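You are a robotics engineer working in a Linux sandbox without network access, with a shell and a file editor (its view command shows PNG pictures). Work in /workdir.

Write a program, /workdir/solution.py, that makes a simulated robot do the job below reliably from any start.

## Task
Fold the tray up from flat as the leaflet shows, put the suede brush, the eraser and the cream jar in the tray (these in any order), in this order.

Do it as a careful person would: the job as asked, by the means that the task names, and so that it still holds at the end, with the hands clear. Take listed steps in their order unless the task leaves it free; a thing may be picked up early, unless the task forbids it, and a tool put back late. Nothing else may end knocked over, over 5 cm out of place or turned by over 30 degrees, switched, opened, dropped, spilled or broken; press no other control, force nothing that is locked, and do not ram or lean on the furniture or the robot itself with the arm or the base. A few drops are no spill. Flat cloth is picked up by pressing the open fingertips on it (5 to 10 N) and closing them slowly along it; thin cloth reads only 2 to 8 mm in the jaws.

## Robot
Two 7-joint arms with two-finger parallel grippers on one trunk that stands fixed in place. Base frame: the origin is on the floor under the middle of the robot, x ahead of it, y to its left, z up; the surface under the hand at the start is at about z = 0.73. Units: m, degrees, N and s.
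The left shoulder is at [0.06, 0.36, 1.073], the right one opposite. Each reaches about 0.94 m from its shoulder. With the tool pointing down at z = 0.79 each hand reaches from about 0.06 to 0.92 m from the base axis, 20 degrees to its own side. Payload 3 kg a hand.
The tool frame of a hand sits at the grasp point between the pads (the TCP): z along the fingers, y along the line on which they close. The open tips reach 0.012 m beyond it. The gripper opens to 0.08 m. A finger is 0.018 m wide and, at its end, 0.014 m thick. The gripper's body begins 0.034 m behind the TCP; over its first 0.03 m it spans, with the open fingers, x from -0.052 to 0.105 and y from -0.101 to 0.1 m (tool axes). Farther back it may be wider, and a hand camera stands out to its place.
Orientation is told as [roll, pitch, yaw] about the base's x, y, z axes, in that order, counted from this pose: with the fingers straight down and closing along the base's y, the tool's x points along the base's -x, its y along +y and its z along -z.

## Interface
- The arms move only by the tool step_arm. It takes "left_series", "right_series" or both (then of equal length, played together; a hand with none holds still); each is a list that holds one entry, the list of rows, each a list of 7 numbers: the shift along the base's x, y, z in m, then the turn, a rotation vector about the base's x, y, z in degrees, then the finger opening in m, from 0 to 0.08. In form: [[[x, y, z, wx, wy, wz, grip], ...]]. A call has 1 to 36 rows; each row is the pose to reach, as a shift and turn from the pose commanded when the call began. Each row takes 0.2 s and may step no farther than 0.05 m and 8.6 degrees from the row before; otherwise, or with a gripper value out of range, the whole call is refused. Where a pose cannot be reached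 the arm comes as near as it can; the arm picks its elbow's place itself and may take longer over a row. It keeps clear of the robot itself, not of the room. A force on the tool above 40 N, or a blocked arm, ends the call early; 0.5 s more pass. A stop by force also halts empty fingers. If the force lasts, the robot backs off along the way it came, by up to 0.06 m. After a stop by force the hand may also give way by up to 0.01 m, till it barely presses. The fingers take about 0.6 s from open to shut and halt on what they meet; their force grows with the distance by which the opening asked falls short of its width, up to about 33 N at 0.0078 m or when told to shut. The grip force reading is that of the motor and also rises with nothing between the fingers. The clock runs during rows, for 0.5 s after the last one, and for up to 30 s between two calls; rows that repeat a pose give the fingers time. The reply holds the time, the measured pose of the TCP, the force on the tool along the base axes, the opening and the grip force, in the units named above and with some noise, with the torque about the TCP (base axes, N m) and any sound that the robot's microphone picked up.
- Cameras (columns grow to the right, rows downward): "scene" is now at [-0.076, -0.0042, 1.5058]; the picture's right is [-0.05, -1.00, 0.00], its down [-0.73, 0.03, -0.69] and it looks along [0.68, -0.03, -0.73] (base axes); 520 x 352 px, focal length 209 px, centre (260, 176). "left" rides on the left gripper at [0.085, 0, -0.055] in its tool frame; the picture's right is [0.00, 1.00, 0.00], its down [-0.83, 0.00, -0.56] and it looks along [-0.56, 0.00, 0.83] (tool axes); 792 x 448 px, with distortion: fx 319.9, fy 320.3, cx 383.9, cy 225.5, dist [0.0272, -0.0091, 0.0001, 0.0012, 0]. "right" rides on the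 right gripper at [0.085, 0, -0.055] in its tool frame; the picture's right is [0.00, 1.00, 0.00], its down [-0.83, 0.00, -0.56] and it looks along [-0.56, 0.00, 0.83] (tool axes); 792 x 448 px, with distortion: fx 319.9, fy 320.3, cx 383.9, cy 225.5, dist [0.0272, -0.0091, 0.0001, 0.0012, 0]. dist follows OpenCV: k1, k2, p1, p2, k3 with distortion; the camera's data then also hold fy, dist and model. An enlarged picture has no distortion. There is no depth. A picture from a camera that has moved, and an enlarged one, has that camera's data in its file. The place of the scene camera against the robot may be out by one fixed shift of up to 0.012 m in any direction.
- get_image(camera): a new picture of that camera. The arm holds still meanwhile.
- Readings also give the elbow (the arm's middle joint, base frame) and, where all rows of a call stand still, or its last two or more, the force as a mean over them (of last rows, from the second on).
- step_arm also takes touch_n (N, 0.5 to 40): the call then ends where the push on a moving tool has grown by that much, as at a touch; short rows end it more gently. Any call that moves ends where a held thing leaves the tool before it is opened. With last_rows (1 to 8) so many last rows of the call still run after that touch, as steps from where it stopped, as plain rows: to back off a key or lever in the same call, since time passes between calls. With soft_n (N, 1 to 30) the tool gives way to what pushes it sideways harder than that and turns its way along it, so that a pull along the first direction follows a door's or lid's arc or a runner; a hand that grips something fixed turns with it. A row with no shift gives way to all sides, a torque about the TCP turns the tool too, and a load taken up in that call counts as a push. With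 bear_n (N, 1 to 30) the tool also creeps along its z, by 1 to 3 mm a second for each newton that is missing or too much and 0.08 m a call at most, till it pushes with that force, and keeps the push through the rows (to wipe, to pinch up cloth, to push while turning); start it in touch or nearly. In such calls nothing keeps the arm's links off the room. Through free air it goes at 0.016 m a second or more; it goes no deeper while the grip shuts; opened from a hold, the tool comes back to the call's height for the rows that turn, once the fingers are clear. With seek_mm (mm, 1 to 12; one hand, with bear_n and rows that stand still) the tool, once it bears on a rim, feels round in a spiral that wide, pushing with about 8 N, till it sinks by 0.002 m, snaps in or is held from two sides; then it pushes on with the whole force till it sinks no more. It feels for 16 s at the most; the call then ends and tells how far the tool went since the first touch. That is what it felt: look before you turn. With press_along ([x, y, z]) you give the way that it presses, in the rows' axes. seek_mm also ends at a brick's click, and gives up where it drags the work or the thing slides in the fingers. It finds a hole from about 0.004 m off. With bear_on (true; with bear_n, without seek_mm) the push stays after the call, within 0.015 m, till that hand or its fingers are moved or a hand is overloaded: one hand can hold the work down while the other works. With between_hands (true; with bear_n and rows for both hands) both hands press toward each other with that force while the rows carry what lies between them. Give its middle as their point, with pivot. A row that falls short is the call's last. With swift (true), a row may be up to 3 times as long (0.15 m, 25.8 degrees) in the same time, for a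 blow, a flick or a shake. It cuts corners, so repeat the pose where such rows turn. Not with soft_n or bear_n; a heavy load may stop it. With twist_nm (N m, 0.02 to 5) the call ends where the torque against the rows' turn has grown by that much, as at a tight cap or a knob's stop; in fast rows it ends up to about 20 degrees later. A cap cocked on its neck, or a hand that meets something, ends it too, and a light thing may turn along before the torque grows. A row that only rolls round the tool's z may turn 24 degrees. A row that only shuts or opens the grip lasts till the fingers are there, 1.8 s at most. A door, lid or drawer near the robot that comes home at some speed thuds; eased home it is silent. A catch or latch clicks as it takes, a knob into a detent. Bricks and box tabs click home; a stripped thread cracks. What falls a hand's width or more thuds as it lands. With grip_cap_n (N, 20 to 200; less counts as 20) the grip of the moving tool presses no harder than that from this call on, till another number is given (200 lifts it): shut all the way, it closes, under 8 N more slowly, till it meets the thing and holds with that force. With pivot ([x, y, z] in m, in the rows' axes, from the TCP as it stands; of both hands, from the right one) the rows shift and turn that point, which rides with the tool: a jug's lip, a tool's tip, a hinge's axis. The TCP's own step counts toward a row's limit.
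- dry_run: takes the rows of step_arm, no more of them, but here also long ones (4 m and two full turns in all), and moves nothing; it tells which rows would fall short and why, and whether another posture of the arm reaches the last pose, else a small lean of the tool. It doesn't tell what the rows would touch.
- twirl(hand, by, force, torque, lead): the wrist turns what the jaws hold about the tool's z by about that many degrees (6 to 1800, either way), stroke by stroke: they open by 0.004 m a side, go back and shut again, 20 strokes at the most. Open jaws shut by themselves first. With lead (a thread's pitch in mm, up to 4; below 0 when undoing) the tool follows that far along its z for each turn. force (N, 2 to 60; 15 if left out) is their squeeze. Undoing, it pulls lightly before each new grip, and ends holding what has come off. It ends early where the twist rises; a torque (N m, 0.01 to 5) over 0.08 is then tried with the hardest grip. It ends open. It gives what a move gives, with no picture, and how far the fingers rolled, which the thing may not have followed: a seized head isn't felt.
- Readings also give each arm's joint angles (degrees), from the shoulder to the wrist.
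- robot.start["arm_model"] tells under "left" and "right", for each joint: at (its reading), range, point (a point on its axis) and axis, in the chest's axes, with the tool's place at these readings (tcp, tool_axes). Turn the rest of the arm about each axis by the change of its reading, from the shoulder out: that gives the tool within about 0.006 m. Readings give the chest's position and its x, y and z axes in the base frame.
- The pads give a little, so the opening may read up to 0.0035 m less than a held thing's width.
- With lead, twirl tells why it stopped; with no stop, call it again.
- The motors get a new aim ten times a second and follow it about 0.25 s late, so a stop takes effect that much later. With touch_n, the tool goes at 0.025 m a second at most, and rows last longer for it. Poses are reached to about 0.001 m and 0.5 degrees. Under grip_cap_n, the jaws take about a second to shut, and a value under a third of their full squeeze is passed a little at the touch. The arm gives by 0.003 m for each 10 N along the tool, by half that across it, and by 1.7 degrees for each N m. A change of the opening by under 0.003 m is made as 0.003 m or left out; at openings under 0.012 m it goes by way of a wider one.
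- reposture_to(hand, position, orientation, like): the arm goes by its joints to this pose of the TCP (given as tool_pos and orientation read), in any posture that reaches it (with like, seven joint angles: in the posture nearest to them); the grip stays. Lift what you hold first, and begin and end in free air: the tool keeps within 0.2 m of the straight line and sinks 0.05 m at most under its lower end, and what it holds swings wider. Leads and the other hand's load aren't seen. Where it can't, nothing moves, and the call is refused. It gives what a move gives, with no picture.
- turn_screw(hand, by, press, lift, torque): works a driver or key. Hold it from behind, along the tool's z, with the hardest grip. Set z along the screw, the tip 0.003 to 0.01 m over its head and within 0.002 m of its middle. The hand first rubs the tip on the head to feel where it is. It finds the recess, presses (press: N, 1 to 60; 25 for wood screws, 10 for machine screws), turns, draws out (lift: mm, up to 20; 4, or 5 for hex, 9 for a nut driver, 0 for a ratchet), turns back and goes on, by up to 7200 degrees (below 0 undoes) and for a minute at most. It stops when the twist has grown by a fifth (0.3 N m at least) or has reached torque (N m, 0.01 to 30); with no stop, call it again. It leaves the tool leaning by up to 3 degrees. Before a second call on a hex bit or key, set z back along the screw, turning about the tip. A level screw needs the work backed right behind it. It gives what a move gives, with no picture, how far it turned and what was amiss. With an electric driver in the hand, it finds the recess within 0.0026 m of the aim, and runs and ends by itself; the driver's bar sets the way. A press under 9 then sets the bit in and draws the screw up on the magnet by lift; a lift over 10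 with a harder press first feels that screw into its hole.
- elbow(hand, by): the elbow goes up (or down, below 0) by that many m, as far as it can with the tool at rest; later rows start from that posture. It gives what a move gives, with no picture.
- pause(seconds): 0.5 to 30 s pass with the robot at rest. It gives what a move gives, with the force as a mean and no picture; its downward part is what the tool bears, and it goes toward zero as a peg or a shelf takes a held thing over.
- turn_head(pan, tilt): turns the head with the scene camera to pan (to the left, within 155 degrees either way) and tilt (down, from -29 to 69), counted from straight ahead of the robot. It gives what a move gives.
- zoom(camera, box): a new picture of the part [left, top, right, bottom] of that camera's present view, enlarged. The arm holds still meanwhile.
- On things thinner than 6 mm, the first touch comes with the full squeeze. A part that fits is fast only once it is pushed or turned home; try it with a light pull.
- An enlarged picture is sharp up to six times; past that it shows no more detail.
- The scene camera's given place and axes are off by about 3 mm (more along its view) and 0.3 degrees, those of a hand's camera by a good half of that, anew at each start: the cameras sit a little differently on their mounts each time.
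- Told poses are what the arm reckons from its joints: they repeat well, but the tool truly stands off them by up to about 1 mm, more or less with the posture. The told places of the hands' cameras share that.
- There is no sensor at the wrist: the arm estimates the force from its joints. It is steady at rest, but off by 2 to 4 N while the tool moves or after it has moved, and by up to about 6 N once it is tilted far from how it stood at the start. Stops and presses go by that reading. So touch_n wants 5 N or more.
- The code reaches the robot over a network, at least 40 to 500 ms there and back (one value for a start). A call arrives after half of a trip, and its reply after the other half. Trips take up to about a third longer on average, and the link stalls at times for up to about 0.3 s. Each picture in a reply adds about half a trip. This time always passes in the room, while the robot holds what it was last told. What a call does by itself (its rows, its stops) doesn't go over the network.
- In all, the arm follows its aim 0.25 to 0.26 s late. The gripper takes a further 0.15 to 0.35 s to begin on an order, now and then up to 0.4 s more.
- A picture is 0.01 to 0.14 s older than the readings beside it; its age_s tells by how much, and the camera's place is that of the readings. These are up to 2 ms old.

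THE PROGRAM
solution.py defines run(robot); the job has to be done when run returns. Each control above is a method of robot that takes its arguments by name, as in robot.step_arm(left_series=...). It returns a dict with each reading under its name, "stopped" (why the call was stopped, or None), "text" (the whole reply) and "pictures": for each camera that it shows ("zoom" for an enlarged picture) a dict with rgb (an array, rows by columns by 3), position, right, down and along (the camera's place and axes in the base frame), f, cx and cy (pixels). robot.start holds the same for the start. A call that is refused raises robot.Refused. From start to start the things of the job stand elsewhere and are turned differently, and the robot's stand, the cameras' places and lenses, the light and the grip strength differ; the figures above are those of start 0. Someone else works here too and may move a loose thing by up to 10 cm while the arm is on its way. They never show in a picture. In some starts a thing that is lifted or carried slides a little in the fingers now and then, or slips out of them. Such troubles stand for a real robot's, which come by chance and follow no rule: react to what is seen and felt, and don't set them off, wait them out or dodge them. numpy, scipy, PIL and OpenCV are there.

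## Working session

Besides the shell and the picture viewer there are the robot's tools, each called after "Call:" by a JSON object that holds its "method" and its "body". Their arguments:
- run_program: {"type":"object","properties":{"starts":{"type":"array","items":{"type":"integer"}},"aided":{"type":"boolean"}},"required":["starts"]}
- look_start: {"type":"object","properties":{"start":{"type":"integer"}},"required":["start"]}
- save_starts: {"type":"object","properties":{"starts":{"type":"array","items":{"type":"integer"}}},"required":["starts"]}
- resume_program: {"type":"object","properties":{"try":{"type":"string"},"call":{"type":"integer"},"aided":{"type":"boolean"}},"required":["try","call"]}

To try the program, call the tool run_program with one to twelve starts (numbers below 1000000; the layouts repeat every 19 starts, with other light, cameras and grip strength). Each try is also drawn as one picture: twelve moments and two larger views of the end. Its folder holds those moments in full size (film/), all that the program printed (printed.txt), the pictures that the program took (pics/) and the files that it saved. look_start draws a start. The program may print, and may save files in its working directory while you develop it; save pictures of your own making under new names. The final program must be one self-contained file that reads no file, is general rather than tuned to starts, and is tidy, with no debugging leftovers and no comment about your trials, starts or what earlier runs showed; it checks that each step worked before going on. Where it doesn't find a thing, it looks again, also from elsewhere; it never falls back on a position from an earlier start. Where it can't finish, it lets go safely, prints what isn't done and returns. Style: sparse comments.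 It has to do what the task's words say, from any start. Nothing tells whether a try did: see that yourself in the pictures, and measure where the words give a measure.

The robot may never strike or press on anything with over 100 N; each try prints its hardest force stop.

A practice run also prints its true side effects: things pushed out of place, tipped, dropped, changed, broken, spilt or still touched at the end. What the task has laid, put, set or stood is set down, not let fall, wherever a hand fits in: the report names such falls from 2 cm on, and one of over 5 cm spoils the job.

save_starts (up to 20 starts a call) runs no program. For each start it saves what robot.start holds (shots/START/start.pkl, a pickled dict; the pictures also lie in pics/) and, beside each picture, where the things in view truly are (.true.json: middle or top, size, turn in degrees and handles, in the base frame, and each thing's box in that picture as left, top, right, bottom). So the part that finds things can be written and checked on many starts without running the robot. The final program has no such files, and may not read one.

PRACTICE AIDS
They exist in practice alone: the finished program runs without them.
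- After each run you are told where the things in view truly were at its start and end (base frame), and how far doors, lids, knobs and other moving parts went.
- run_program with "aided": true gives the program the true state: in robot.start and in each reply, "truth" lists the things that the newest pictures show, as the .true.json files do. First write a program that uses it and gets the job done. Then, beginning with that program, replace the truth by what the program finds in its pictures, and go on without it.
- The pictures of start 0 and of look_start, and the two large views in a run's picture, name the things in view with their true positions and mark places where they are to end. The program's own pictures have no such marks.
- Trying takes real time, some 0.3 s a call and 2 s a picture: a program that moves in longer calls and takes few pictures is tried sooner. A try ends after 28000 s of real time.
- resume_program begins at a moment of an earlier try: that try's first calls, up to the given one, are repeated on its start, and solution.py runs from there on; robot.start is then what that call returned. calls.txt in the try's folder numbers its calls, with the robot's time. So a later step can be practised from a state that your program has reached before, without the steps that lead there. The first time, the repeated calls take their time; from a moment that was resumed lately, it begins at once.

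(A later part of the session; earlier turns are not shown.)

```bash
cd /workdir && ls && wc -l src/*.py && cat dev/mk.sh && cat src/a_geom.py src/b_see.py
```

```text
dev
pics
runs
shots
solution.py
src
start0
  136 src/a_geom.py
  182 src/b_see.py
  134 src/c_room.py
   96 src/d_arms.py
   86 src/e_poses.py
  420 src/g_job.py
   29 src/h_run.py
 1083 total
#!/bin/sh
# usage: mk.sh ['python settings']  (dev build) | mk.sh final
cd /workdir
if [ "$1" = final ]; then cat src/*.py > solution.py; else cat src/*.py dev/hook.py > solution.py; printf '%s\n' "$1" >> solution.py; fi
python3 -c "import ast;ast.parse(open('solution.py').read())" && python3 -c "import solution"
"""Folds a flat card tray and puts the suede brush, the eraser and the cream jar in it."""
import re
from collections import namedtuple

import cv2
import numpy as np
from scipy import ndimage
from scipy.optimize import minimize
from scipy.spatial.transform import Rotation

X, Y, Z = np.eye(3)
DOWN = np.diag([-1.0, 1.0, -1.0])
TABLE = 0.73
HANDS = {1: 'left', -1: 'right'}
SIDE = {'left': 1, 'right': -1}
SHOULDER = {'left': np.array([0.06, 0.36]), 'right': np.array([0.06, -0.36])}

# Gripper, along the tool's z from the TCP: the finger's end and the ledge at the pad's top.
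TIP, LEDGE = 0.012, -0.006
FINGER, PAD, OPEN = 0.0145, 0.018, 0.08
CAMERA = (0.085, 0, -0.055)

# Tray frame: X across the tray and away from the robot, Y along it to the left, Z up from the table.
CARD, FLUTE = 0.003, 0.0077
HALF_W, HALF_L = 0.0715, 0.113
WALL, END, STRIP = 0.058, 0.0585, 0.007
EAR_Y, SLOT_Y, BLANK_L = 0.110, 0.1065, 0.237

INSIDE = np.array([0.070, 0.105])
RIM, BOARD = 0.0605, 0.01

Pose = namedtuple('Pose', 'p R grip')
Sighting = namedtuple('Sighting', 'frame base')

# hold: the fingertips' height over the thing's foot. colours: range of log(R/G) and log(G/B), less those of the table.
Item = namedtuple('Item', 'length width height hold colours slot')
ITEMS = {
    'suede brush': Item(0.116, 0.034, 0.030, 0.013, ((0.06, -0.05), (0.3, 0.4)), (-0.015, 0.03, 90)),
    'eraser': Item(0.064, 0.026, 0.021, 0.010, ((-0.15, 0.45), (0.2, 3.0)), (0.02, -0.055, 0)),
    'cream jar': Item(0.046, 0.046, 0.041, 0.018, ((-3.0, -0.6), (-0.42, 0.1)), (0.033, 0.04, 0)),
}


class Trouble(Exception):
    """A step did not go as it should."""


def sind(a):
    return np.sin(np.radians(a))


def cosd(a):
    return np.cos(np.radians(a))


def rot(v):
    return Rotation.from_rotvec(np.asarray(v, float), degrees=True).as_matrix()


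def rotvec(R):
    return Rotation.from_matrix(R).as_rotvec(degrees=True)


def wrap(a):
    return (a + 90) % 180 - 90


def steps(a, b, by):
    return np.linspace(a, b, max(1, int(np.ceil(abs(b - a) / by))) + 1)


def tool(cam, pitch=0.0, out=Z, roll=0.0):
    """Fingers down with the camera on side cam; the top leans by pitch toward cam and by roll toward out."""
    upright = np.column_stack([cam, np.cross(-Z, cam), -Z])
    return rot(roll * np.cross(Z, out)) @ rot(pitch * np.cross(Z, cam)) @ upright


def heading(R):
    """How far the hand is turned about the vertical from having its camera toward the robot."""
    return np.degrees(np.arctan2(-R[1, 0], -R[0, 0]))


def finger(R, out):
    """Sign, along the tool's y, of the finger on side out."""
    return np.sign(out @ R[:, 1])


def touch(p, R, grip, at=(0, 0, TIP)):
    """The pose that brings the tool's point at to p."""
    return Pose(np.asarray(p, float) - R @ np.asarray(at, float), R, grip)


def shift(pose, by):
    return pose._replace(p=pose.p + by)


def level(pose, z):
    return shift(pose, (z - pose.p[2]) * Z)


def eye(p, pitch=-15):
    """The pose that has the hand's camera at p; with a pitch of -34 it looks straight down."""
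    return touch(p, tool(-X, pitch), OPEN, CAMERA)


class Frame:
    """A place and a turn on the table."""

    def __init__(self, x, y, yaw=0.0):
        self.origin = np.array([x, y, TABLE])
        self.yaw = yaw
        c, s = cosd(yaw), sind(yaw)
        self.R = np.array([[c, -s, 0], [s, c, 0], [0, 0, 1]])

    def point(self, p):
        return self.origin + np.asarray(p, float) @ self.R.T

    def local(self, p):
        return (p - self.origin) @ self.R

    def place(self, pose):
        return Pose(self.point(pose.p), self.R @ pose.R, pose.grip)

    def relative(self, pose):
        return Pose(self.local(pose.p), self.R.T @ pose.R, pose.grip)

    def moved(self, dx=0.0, dy=0.0, turn=0.0):
        return Frame(self.origin[0] + dx, self.origin[1] + dy, self.yaw + turn)

    def toward(self, other, part):
        """The frame that lies part of the way to other; part may be given for x, y and yaw each."""
        return self.moved(*np.multiply(part, [*(other.origin - self.origin)[:2], other.yaw - self.yaw]))

    def off(self, other):
        """How far apart two frames are, with a turn counted at the radius of the tray's ends."""
        return np.linalg.norm(other.origin - self.origin) + HALF_L * np.radians(abs(other.yaw - self.yaw))
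def project(cam, points):
    q = np.asarray(points, float) - cam['position']
    depth = q @ cam['along']
    x, y = (q @ cam[axis] / np.maximum(depth, 1e-3) for axis in ('right', 'down'))
    r2 = np.minimum(x * x + y * y, 3.0)
    if cam.get('dist') is not None:
        k1, k2, p1, p2, k3 = cam['dist']
        s = 1 + r2 * (k1 + r2 * (k2 + r2 * k3))
        x, y = x * s + 2 * p1 * x * y + p2 * (r2 + 2 * x * x), y * s + p1 * (r2 + 2 * y * y) + 2 * p2 * x * y
    pixels = np.stack([cam['f'] * x + cam['cx'], cam.get('fy', cam['f']) * y + cam['cy']], -1)
    return np.where((depth > 0.02)[..., None], np.clip(pixels, -99, 9999), -99)


def sample(cam, image, points, outside=0.0):
    """The image's values at a list or a grid of points in the room."""
    if points.ndim == 2:
        return sample(cam, image, points[None], outside)[0]
    return cv2.remap(image, project(cam, points).astype(np.float32), None, cv2.INTER_LINEAR, borderValue=[outside] * 3)


def grid(xs, ys, z):
    return np.stack(np.broadcast_arrays(xs[:, None], ys[None], z), -1)


def warmth(rgb):
    """High for wood and card, low for grey, black and white."""
    return (rgb[..., 0] - rgb[..., 2]) / (rgb.sum(-1) + 12)


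def dark_lines(cam):
    """How much darker than its brown surroundings each thin line is: slots, slits and fluted edges."""
    rgb = cv2.GaussianBlur(cam['rgb'].astype(np.float32), (0, 0), 0.7)
    size = int(cam['f'] * 0.005 / max(cam['position'][2] - TABLE, 0.1)) * 2 + 3
    around = cv2.morphologyEx(rgb, cv2.MORPH_CLOSE, cv2.getStructuringElement(cv2.MORPH_ELLIPSE, (size, size)))
    depth = np.log((around.mean(-1) + 4) / (rgb.mean(-1) + 4))
    return np.clip((depth - 0.05) / 0.35, 0, 1) * (warmth(around) > 0.08)


def line(a, b):
    return np.linspace(a, b, max(2, int(np.linalg.norm(np.subtract(b, a)) / 0.002) + 1))


def wall_point(sx, angle, r, y=0.0):
    return np.array([sx * (HALF_W + r * cosd(angle)), y, CARD / 2 + r * sind(angle)])


def rim(sx, angle):
    return line(wall_point(sx, angle, WALL, -0.108), wall_point(sx, angle, WALL, 0.108))


def landmarks(walls, closed):
    """Lists of lines on the tray that look dark, and of lines that look plain."""
    dark, plain = [], []
    for sx in (1, -1):
        for sy in (1, -1):
            if sy not in closed:
                for dy in (-0.001, 0.001):
                    dark.append(line((sx * 0.0235, sy * SLOT_Y + dy, CARD), (sx * 0.0515, sy * SLOT_Y + dy, CARD)))
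                for x in (0.0115, 0.054):
                    plain.append(line((sx * x, sy * SLOT_Y, CARD), (sx * (x + 0.01), sy * SLOT_Y, CARD)))
                plain.append(line((sx * 0.0235, sy * 0.098, CARD), (sx * 0.0515, sy * 0.098, CARD)))
            if walls[sx] < 10:
                dark.append(line((sx * 0.0737, sy * 0.11, CARD), (sx * 0.0737, sy * 0.169, CARD)))
                plain.append(line((sx * 0.08, sy * 0.13, CARD), (sx * 0.08, sy * 0.16, CARD)))
            if sy in closed:
                plain.append(line(wall_point(sx, 90, WALL, sy * 0.116), wall_point(sx, 90, WALL, sy * 0.14)))
    return np.vstack(dark or [np.zeros((0, 3))]), np.vstack(plain)


def search(cam, lines, marks, weights, near, radius, turn):
    """The frame within radius and turn of near at which the marks match best."""
    cell, half = 0.002, 105
    n = int(radius / cell)
    offsets = np.arange(-n - half, n + half + 1) * cell
    layers = []
    for z in np.unique(marks[:, 2]):
        flat = sample(cam, lines, grid(near.origin[0] + offsets, near.origin[1] + offsets, near.origin[2] + z))
        layers.append((marks[:, 2] == z, cv2.GaussianBlur(flat, (0, 0), 0.8)))
    best = (-np.inf, near)
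    for yaw in steps(-turn, turn, 1.5):
        cells = np.rint(marks @ near.moved(turn=yaw).R.T / cell).astype(int) + half
        score = 0
        for rows, flat in layers:
            kernel = np.zeros((2 * half + 1,) * 2, np.float32)
            np.add.at(kernel, (cells[rows, 0], cells[rows, 1]), weights[rows])
            score = score + cv2.matchTemplate(flat, kernel, cv2.TM_CCORR)
        i, j = np.unravel_index(np.argmax(score), score.shape)
        if score[i, j] > best[0]:
            best = (score[i, j], near.moved((i - n) * cell, (j - n) * cell, yaw))
    return best[1]


def find_tray(cam, near, walls, closed, radius, turn):
    """The tray's frame and the length, in m, of landmarks that bear it out."""
    lines = dark_lines(cam)
    dark, plain = landmarks(walls, closed)
    rims = np.vstack([np.zeros((0, 3))] + [rim(sx, walls[sx]) for sx in walls if walls[sx] > 60])

    def weighted(rim_weight):
        return np.vstack([dark, plain, rims]), np.repeat([1, -0.6, rim_weight], [len(dark), len(plain), len(rims)])

    rough = search(cam, lines, *weighted(0.35), near, radius, turn)
    marks, weights = weighted(1.0 if len(closed) == 2 else 0.03)
    smooth = cv2.GaussianBlur(lines, (0, 0), 1.2)

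    def shifted(v):
        return rough.moved(v[0] / 1000, v[1] / 1000, v[2] / 2)

    fit = minimize(lambda v: -weights @ sample(cam, smooth, shifted(v).point(marks)), np.zeros(3),
                   method='Nelder-Mead', options={'initial_simplex': np.vstack([np.eye(3) * 2, -np.ones(3)])})
    frame = shifted(fit.x)
    frame = frame.moved(turn=wrap(frame.yaw) - frame.yaw)
    return frame, -fit.fun * 0.002


def flutes(cam, grey, a, b):
    """How plainly the zigzag of a cut edge shows between a and b, taken three flutes at a time."""
    length = np.linalg.norm(b - a)
    phase = np.arange(36 * int(length / FLUTE / 3)) / 12
    points = a + np.outer(phase * FLUTE / length, b - a)
    across = 0.0007 * np.cross((b - a) / length, Z)
    wave = np.nan_to_num(sample(cam, grey, points + across, np.nan) - sample(cam, grey, points - across, np.nan))
    return np.median(abs((wave * np.exp(2j * np.pi * phase)).reshape(-1, 36).mean(1)))


def best_angle(cam, tray, edge, angles):
    """The angle at which edge(angle) looks most like a cut edge, or None."""
    grey = np.log(cam['rgb'].astype(np.float32).mean(-1) + 4)
    seen = [flutes(cam, grey, *tray.point(edge(angle))[[0, -1]]) for angle in angles]
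    return angles[np.argmax(seen)] if max(seen) > 0.03 else None


def ear_top(sx, sy, wall, angle):
    hinge = wall_point(sx, wall, WALL - 0.002, sy * EAR_Y)
    along = np.array([-sx * sind(angle), sy * cosd(angle), 0])
    return line(hinge + 0.02 * along, hinge + 0.044 * along)


def colours(cam):
    """log(R/G), log(G/B) and log(G) of each pixel."""
    r, g, b = np.log(cv2.GaussianBlur(cam['rgb'].astype(np.float32), (0, 0), 1.2) + 3).transpose(2, 0, 1)
    return np.dstack([r - g, g - b, g])


def table_colour(cam):
    return np.median(colours(cam)[warmth(cam['rgb'].astype(np.float32)) > 0.12], axis=0)


def disc(size):
    return cv2.getStructuringElement(cv2.MORPH_ELLIPSE, (size, size))


def find_item(cam, colour, name, allowed):
    """Where a thing lies, with its length along the frame's X, or None. colour is taken less that of the table."""
    item, cell = ITEMS[name], 0.001
    low, high = item.colours
    mask = np.all((colour[..., :2] > low) & (colour[..., :2] < high), -1).astype(np.float32)
    offsets, z = np.arange(-0.36, 0.36, cell), BOARD + 0.7 * item.height
    corner = cam['position'][:2] + offsets[0]
    flat = np.uint8(sample(cam, mask, grid(*(cam['position'][:2, None] + offsets), TABLE + z)) > 0.5)
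    flat = cv2.morphologyEx(cv2.morphologyEx(flat, cv2.MORPH_OPEN, disc(3)), cv2.MORPH_CLOSE, disc(7))
    finds = []
    for blob in cv2.findContours(cv2.morphologyEx(flat, cv2.MORPH_OPEN, disc(9)), cv2.RETR_EXTERNAL, cv2.CHAIN_APPROX_SIMPLE)[0]:
        (j, i), (across, along), angle = cv2.minAreaRect(blob)
        length, width = np.array(sorted((along, across), reverse=True)) * cell
        frame = Frame(*(corner + cell * np.array([i, j])), wrap(-angle + 90 * (across > along)))
        around = frame.point(grid(np.array([-1, 1]) * (length / 2 + 0.003), np.array([-1, 1]) * (width / 2 + 0.003), z))
        whole = not np.isnan(sample(cam, mask, around, np.nan)).any()
        if whole and allowed(frame.origin) and 0.6 < length / item.length < 1.6 and 0.4 < width / item.width < 1.9:
            finds.append((abs(length - item.length) + abs(width - item.width), frame))
    if not finds:
        return None
    frame = min(finds, key=lambda find: find[0])[1]
    if name == 'eraser':
        ends = sample(cam, colour, frame.point([(-0.031, 0, z), (0.031, 0, z)]))
        whiteness = ends[:, 2] - ends[:, 1]
        frame = Frame(*frame.point((0.008 * np.sign(whiteness[1] - whiteness[0]), 0, 0))[:2], frame.yaw)
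    beside = grid(steps(-0.4, 0.4, 0.1) * item.length, np.array([-1, 1]) * (item.width / 2 + 0.014), BOARD)
    on_board = np.mean(sample(cam, colour, frame.point(beside))[..., 1] < -0.18) > 0.45
    return Sighting(frame, BOARD * on_board)
```

```bash
cd /workdir && cat src/c_room.py src/d_arms.py src/e_poses.py
```

```text
def hand_points(pose):
    """Points on the outside of a hand and its wrist."""
    points = [(x, side * (pose.grip / 2 + thick), z) for x in (-PAD / 2, 0, PAD / 2) for side in (-1, 1)
              for thick, z in ((0, TIP), (FINGER, TIP), (0.021, -0.015), (0.027, -0.024))]
    points += [(x, y, z) for x in (-0.03, 0.03) for y in (-0.1, -0.05, 0, 0.05, 0.1) for z in (-0.034, -0.11)]
    points += [(0.105, 0, -0.047), (0.105, 0, -0.09), (-0.052, 0, -0.044)]
    points += [(x, y, z) for x in (-0.05, 0.05) for y in (-0.05, 0.05) for z in (-0.2, -0.3)]
    return pose.p + np.array(points) @ pose.R.T


def wrist(pose):
    return pose.p - 0.21 * pose.R[:, 2]


def stretch(hand, wrists):
    """How far wrist places lie outside the ring in which the arm works easily."""
    r = np.linalg.norm(np.atleast_2d(wrists)[:, :2] - SHOULDER[hand], axis=1)
    return max(0.0, r.max() - 0.74, 0.34 - r.min())


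def outline(half_w, y0, y1):
    return grid(steps(-half_w, half_w, 0.02), steps(y0, y1, 0.02), 0.0).reshape(-1, 3)


def footprint(name, frame):
    """Points round the foot of a thing."""
    item = ITEMS[name]
    if name == 'cream jar':
        return frame.point([(item.width / 2 * cosd(a), item.width / 2 * sind(a), CARD) for a in steps(0, 360, 20)])
    return frame.point(outline(item.length / 2, -item.width / 2, item.width / 2))


def gap(points, frame, half, top):
    """How far points stay from a box that stands on the table."""
    p = frame.local(points)
    return np.maximum(np.max(abs(p[:, :2]) - half, axis=1), p[:, 2] - top).min()


def gap_to_items(points, seen):
    return min([gap(points, frame, np.array(ITEMS[name][:2]) / 2, base + ITEMS[name].height)
                for name, (frame, base) in seen.items()], default=1.0)


def awkward(hand, pose):
    """A cost for a pose near the end of the arm's reach or of its wrist's turn."""
    x, y = wrist(pose)[:2] - SHOULDER[hand]
    twist = abs(heading(pose.R) - np.degrees(np.arctan2(y, x)))
    return 10 * max(0.0, stretch(hand, wrist(pose)) - 0.02) ** 2 + 0.002 * max(0.0, twist - 135) + 2e-6 * twist


class Room:
    """The table's near edge and how high things stand on the table."""
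    CELL = 0.004
    XS, YS = np.arange(0.2, 1.1, CELL), np.arange(-0.7, 0.9, CELL)

    def __init__(self, pictures):
        cells = grid(self.XS, self.YS, TABLE)
        views = [sample(cam, cv2.GaussianBlur(cam['rgb'].astype(np.float32), (0, 0), 1), cells) for cam in pictures]
        wood, bright = np.zeros(cells.shape[:2], bool), np.zeros(cells.shape[:2], np.uint8)
        for rgb in views:
            warm = warmth(rgb)
            if np.mean(warm > 0.12) < 0.02:
                continue
            brown = cv2.morphologyEx(np.uint8(warm > 0.55 * np.median(warm[warm > 0.12])), cv2.MORPH_OPEN, disc(5))
            labels, _ = ndimage.label(brown)
            brown = (brown > 0) & (np.bincount(labels.ravel())[labels] * self.CELL ** 2 > 0.02)
            wood |= brown
            bright |= rgb[..., 2] > 1.4 * np.median(rgb[..., 2][warm > 0.12])
        self.edge = self.near_edge(wood)
        blocked = ~wood & (self.edge.local(cells)[..., 0] > 0.02)
        blocked = cv2.morphologyEx(np.uint8(blocked), cv2.MORPH_OPEN, disc(3))
        paper = cv2.morphologyEx(cv2.morphologyEx(bright, cv2.MORPH_CLOSE, disc(5)) & blocked, cv2.MORPH_OPEN, disc(9))
        behind = np.cumsum(np.maximum.accumulate(paper, 0), 0) * self.CELL
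        # The leaflet leans back; anything else is taken to be as high as the things on the board.
        self.leaflet = np.minimum(2 * behind, 0.3) * blocked
        self.height = np.maximum(self.leaflet, 0.055 * blocked)

    def near_edge(self, wood):
        deep = ndimage.binary_opening(wood, np.ones((12, 1)))
        columns = deep.any(0)
        if columns.sum() * self.CELL < 0.5:
            raise Trouble('the table is not in view')
        x, y = self.XS[deep.argmax(0)][columns] - self.CELL / 2, self.YS[columns]
        lines = [(x0, slope) for slope in steps(-0.3, 0.3, 0.01) for x0 in np.unique(np.round(x - slope * y, 3))]
        x0, slope = max(lines, key=lambda v: np.sum(abs(x - v[0] - v[1] * y) < self.CELL))
        on = abs(x - x0 - slope * y) < 1.5 * self.CELL
        if on.sum() * self.CELL < 0.35:
            raise Trouble("the table's edge is not in view")
        slope, x0 = np.polyfit(y[on], x[on], 1)
        return Frame(x0, 0.0, -np.degrees(np.arctan(slope)))

    def crowding(self, height, margin=0.03):
        """A function that tells how deep points lie in things, or how near they come to them."""
        size = 2 * int(margin / 2 / self.CELL) + 1
        soft = cv2.blur(cv2.dilate(height.astype(np.float32), disc(size)), (size, size))
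        hard = cv2.dilate(height.astype(np.float32), disc(3))

        def depth(points):
            i = np.clip((points[:, 0] - self.XS[0]) / self.CELL, 0, len(self.XS) - 1).astype(int)
            j = np.clip((points[:, 1] - self.YS[0]) / self.CELL, 0, len(self.YS) - 1).astype(int)
            z = np.maximum(points[:, 2] - TABLE, 0)
            return max(0.0, (soft[i, j] - z).max()) / 4 + max(0.0, (hard[i, j] - z).max())
        return depth

    def spot(self, now, depths, yaws, shape, poses):
        """The best place for the tray to work on it with the given poses of each hand."""
        depth = self.crowding(self.height)
        points = np.vstack([shape] + [hand_points(pose) for hand in poses for pose in poses[hand]])
        wrists = {hand: np.array([wrist(pose) for pose in poses[hand]]) for hand in poses}

        def cost(frame):
            far = sum(stretch(hand, frame.point(wrists[hand])) ** 2 for hand in wrists)
            return depth(frame.point(points)) + 10 * far + 0.01 * now.off(frame)

        frames = [Frame(*self.edge.point((x, y, 0))[:2], self.edge.yaw + yaw)
                  for x in depths for y in steps(-0.2, 0.5, 0.02) for yaw in yaws]
        return min(frames, key=cost)

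    def way(self, now, goal, shape):
        """Frames on a free way to goal. Card under two fingers turns only while it slides, so a turn wants a long way."""
        depth = self.crowding(self.height, 0.02)
        turn = goal.yaw - now.yaw
        ways = []
        for x, y in ((0.5, 0.5), (1, 0), (1, 1), (0, 1)):
            for aside in steps(-0.12, 0.12, 0.02):
                via = now.toward(goal, (x, y, 0)).moved(dy=aside)
                first, second = (np.linalg.norm(via.origin - end.origin) for end in (now, goal))
                via = via.moved(turn=turn * first / (first + second + 1e-6))
                frames = [a.toward(b, t) for a, b in ((now, via), (via, goal)) for t in steps(0.1, 1, 0.1)]
                cost = np.mean([depth(frame.point(shape)) for frame in frames])
                ways.append((cost + 0.02 * abs(first + second - 0.009 * abs(turn)), [via, goal]))
        return min(ways, key=lambda way: way[0])[1]


def fill(start, way, step, turn):
    """The poses of way with so many between them that no row is longer than step and turn."""
    rows = []
    for pose in way:
        spin = rotvec(pose.R @ start.R.T)
        count = int(np.ceil(max(np.linalg.norm(pose.p - start.p) / step, np.linalg.norm(spin) / turn, 0.5) - 1e-6))
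        for t in np.arange(1, count + 1) / count:
            rows.append(Pose(start.p + t * (pose.p - start.p), rot(t * spin) @ start.R,
                             start.grip + t * (pose.grip - start.grip)))
        start = pose
    return rows


class Arms:
    """Moves the hands through poses in the base frame and keeps what the robot last told."""

    def __init__(self, robot):
        self.robot = robot
        self.reading = robot.start if 'left_tool_pos' in robot.start else robot.pause(seconds=0.5)
        self.aim = {hand: self.pose(hand) for hand in SHOULDER}
        self.camera_shift = {hand: np.zeros(3) for hand in SHOULDER}
        self.clicks = 0

    def pose(self, hand):
        R = Rotation.from_euler('xyz', self.reading[hand + '_orientation'], degrees=True).as_matrix() @ DOWN
        return Pose(np.array(self.reading[hand + '_tool_pos']), R, self.reading[hand + '_gripper_width'])

    def push(self, hand):
        return self.reading[hand + '_wrist_force'][2]

    def picture(self, hand):
        cam = dict(self.robot.get_image(camera=hand)['pictures'][hand])
        cam['position'] = cam['position'] + self.pose(hand).R @ self.camera_shift[hand]
        return cam

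    def note(self, reply):
        self.reading = reply
        self.clicks += sum(sounds.count('click') for sounds in re.findall('heard:.*', reply['text']))

    def wait(self, seconds):
        self.note(self.robot.pause(seconds=seconds))

    def sync(self, hand):
        self.aim[hand] = self.pose(hand)._replace(grip=self.aim[hand].grip)

    def row(self, hand, pose):
        aim = self.aim[hand]
        return [float(v) for v in (*(pose.p - aim.p), *rotvec(pose.R @ aim.R.T), np.clip(pose.grip, 0, OPEN))]

    def move(self, ways, step=0.04, turn=8.0, holding=False, **options):
        while any(ways.values()):
            rows = {hand: fill(self.aim[hand], way, step, turn) for hand, way in ways.items() if way}
            count = min(36, max(map(len, rows.values())))
            sent = {hand: (way + way[-1:] * count)[:count] for hand, way in rows.items()}
            series = {hand + '_series': [[self.row(hand, pose) for pose in way]] for hand, way in sent.items()}
            self.note(self.robot.step_arm(**series, **options))
            stopped, short = self.reading['stopped'], 'out of reach' in self.reading['text']
            if stopped:
                count = min(count, max(1, int((re.findall(r'row (\d+)', stopped) or [count])[0]) - 1))
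            for hand, way in sent.items():
                self.aim[hand] = way[count - 1]
                if stopped or short or 'bear_n' in options:
                    self.sync(hand)
            if stopped and (holding or 'held thing left' not in stopped):
                raise Trouble(stopped)
            if short and any(np.linalg.norm(way[-1].p - self.aim[hand].p) > 0.012 for hand, way in sent.items()):
                raise Trouble('a pose is out of reach')
            ways = {hand: way[count:] for hand, way in rows.items()}

    def lower(self, hand, pose, **options):
        """Goes to pose or to the first touch; returns how far above pose the hand has stopped."""
        try:
            self.move({hand: [pose]}, step=0.004, touch_n=8, **options)
        except Trouble as trouble:
            if 'as was asked' not in str(trouble):
                raise
        return self.pose(hand).p[2] - pose.p[2]

    def grip(self, hand, opening, **options):
        self.move({hand: [self.aim[hand]._replace(grip=opening)] * 2}, **options)

    def press(self, hand, force, **options):
        for tries_left in (2, 1, 0):
            try:
                return self.move({hand: [self.aim[hand]] * 5}, bear_n=force, press_along=[0, 0, -1], **options)
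            except Trouble:
                if not tries_left:
                    raise

    def rise(self, hand, z):
        """Straight up out of any contact; a press has left the commanded pose below the measured one."""
        top = level(self.aim[hand], max(TABLE + z, self.aim[hand].p[2] + 0.03))
        self.move({hand: [shift(self.aim[hand], 0.012 * Z), top, top]})
        self.sync(hand)


def drag_pose(z):
    """Two fingers on the left end flap, a panel small enough to be turned by them."""
    return touch((0.012, HALF_L + END / 2, z), tool(Y), OPEN)


def floor_pose(sx, x, z):
    """Two fingers on the card, at the other end from the hand that folds long wall sx."""
    return touch((x, -sx * 0.0625, z), tool(-X, 12 if sx > 0 else -6), OPEN)


def hook_pose(sx, angle):
    """The outer finger under long wall sx: at first with the ledge of its pad, then with its tip."""
    R = tool(sx * Y, 18, sx * X, np.clip(90 - angle, 0, 25))
    r, along = (0.052, LEDGE) if angle <= 65 else (np.interp(angle, [65, 75, 90, 150], [0.035, 0.047, 0.046, 0.038]), 0.011)
    under = np.array([sx * sind(angle), 0, -cosd(angle)]) * CARD / 2
    grip = np.interp(angle, [92, 130], [OPEN, 0.058])
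    return touch(wall_point(sx, angle, r, sx * 0.085) + under, R, grip, (0, finger(R, sx * X) * grip / 2, along))


def pinch_pose(sy, z=0.036, grip=0.0):
    """The near wall between the fingers, at the other end from sy."""
    return touch((-HALF_W, -sy * 0.06, z), tool(-sy * Y, 15), grip)


def ear_pose(sx, sy, angle, gap=0.0):
    """The inner finger on an ear; once that is inside the tray, the outer finger backs the long wall."""
    R = tool(sy * Y, 12)
    along = np.array([-sx * sind(angle), sy * cosd(angle), 0])
    normal = np.array([sx * cosd(angle), sy * sind(angle), 0])
    p = np.array([sx * HALF_W, sy * EAR_Y, 0.036]) + (0.052 if angle <= 90 else 0.0375) * along + (CARD / 2 + gap) * normal
    if angle <= 90:
        grip, back = np.interp(angle, [-20, 50], [0.02, 0.07]), FINGER
    else:
        grip, back = HALF_W + CARD / 2 - abs(p[0]) + np.interp(angle, [105, 130], [0.012, 0.001]), 0
    return touch(p, R, grip, (-PAD / 2, -finger(R, sx * X) * (grip / 2 + back), 0.011))


def flap_point(sy, angle, r):
    """A point on the outside of the inner wall when the end flap is bent by angle in all, and the normal there."""
    def along(a):
        return np.array([0, sy * cosd(a), sind(a)])

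    outer = np.interp(angle, [0, 20, 65, 110, 150], [0, 10, 40, 66, 90])
    strip = outer + min(angle - outer - 5 * (angle > 20), 95)
    p = np.array([0, sy * HALF_L, CARD / 2]) + END * along(outer) + STRIP * along(strip) + r * along(angle)
    return p + CARD / 2 * along(angle - 90), along(angle - 90)


def tip_on(p, normal, R, grip, side):
    return touch(p + normal * FINGER / 2 * abs(normal @ R[:, 1]), R, grip, (0, side * (grip + FINGER) / 2, TIP))


def curl_pose(sy, angle):
    """The outer finger under the end flap."""
    R = tool(-X, 0, sy * Y, np.interp(angle, [110, 170], [25, 12]))
    side, grip = finger(R, sy * Y), np.interp(angle, [100, 170], [0.07, 0.02])
    if angle <= 65:
        return touch(flap_point(sy, angle, 0.0505)[0], R, grip, (0, side * grip / 2, LEDGE))
    return tip_on(*flap_point(sy, angle, np.interp(angle, [65, 90, 150], [0.033, 0.04, 0.043])), R, grip, side)


def roll_pose(sy, angle):
    """The inner finger rolls the flap over while the outer one comes to back the end wall."""
    roll = np.interp(angle, [190, 238], [20, -12])
    R = tool(-X, 0, sy * Y, roll)
    side, (p, normal) = -finger(R, sy * Y), flap_point(sy, angle, 0.044)
    inner = sy * (tip_on(p, normal, R, 0, side).p + TIP * R[:, 2])[1]
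    room = HALF_L + CARD / 2 + np.interp(angle, [170, 200], [0.02, 0.0]) - inner
    grip = 0.065 if angle < 170 else min(0.065, room / cosd(roll) + PAD * max(0, -sind(roll)))
    return tip_on(p, normal, R, grip, side)


def squeeze_pose(sy, grip):
    """Both end walls between the fingers; the hand rights itself as it shuts, which lifts the tabs over the floor."""
    R = tool(-X, 0, sy * Y, np.interp(grip, [0.01, 0.013, 0.021, 0.025, 0.029], [0, -2, -8, -11, -12]))
    return touch((0, sy * (HALF_L + CARD / 2), 0.045), R, grip, (0, finger(R, sy * Y) * max(grip, 0.01) / 2, LEDGE))


def palm_pose(sy, z):
    return touch((0, sy * 0.109, z), tool(-X), 0.03)


def view_pose(side, height=0.25, aside=0.09):
    return eye((-0.05, side * aside, height))
```

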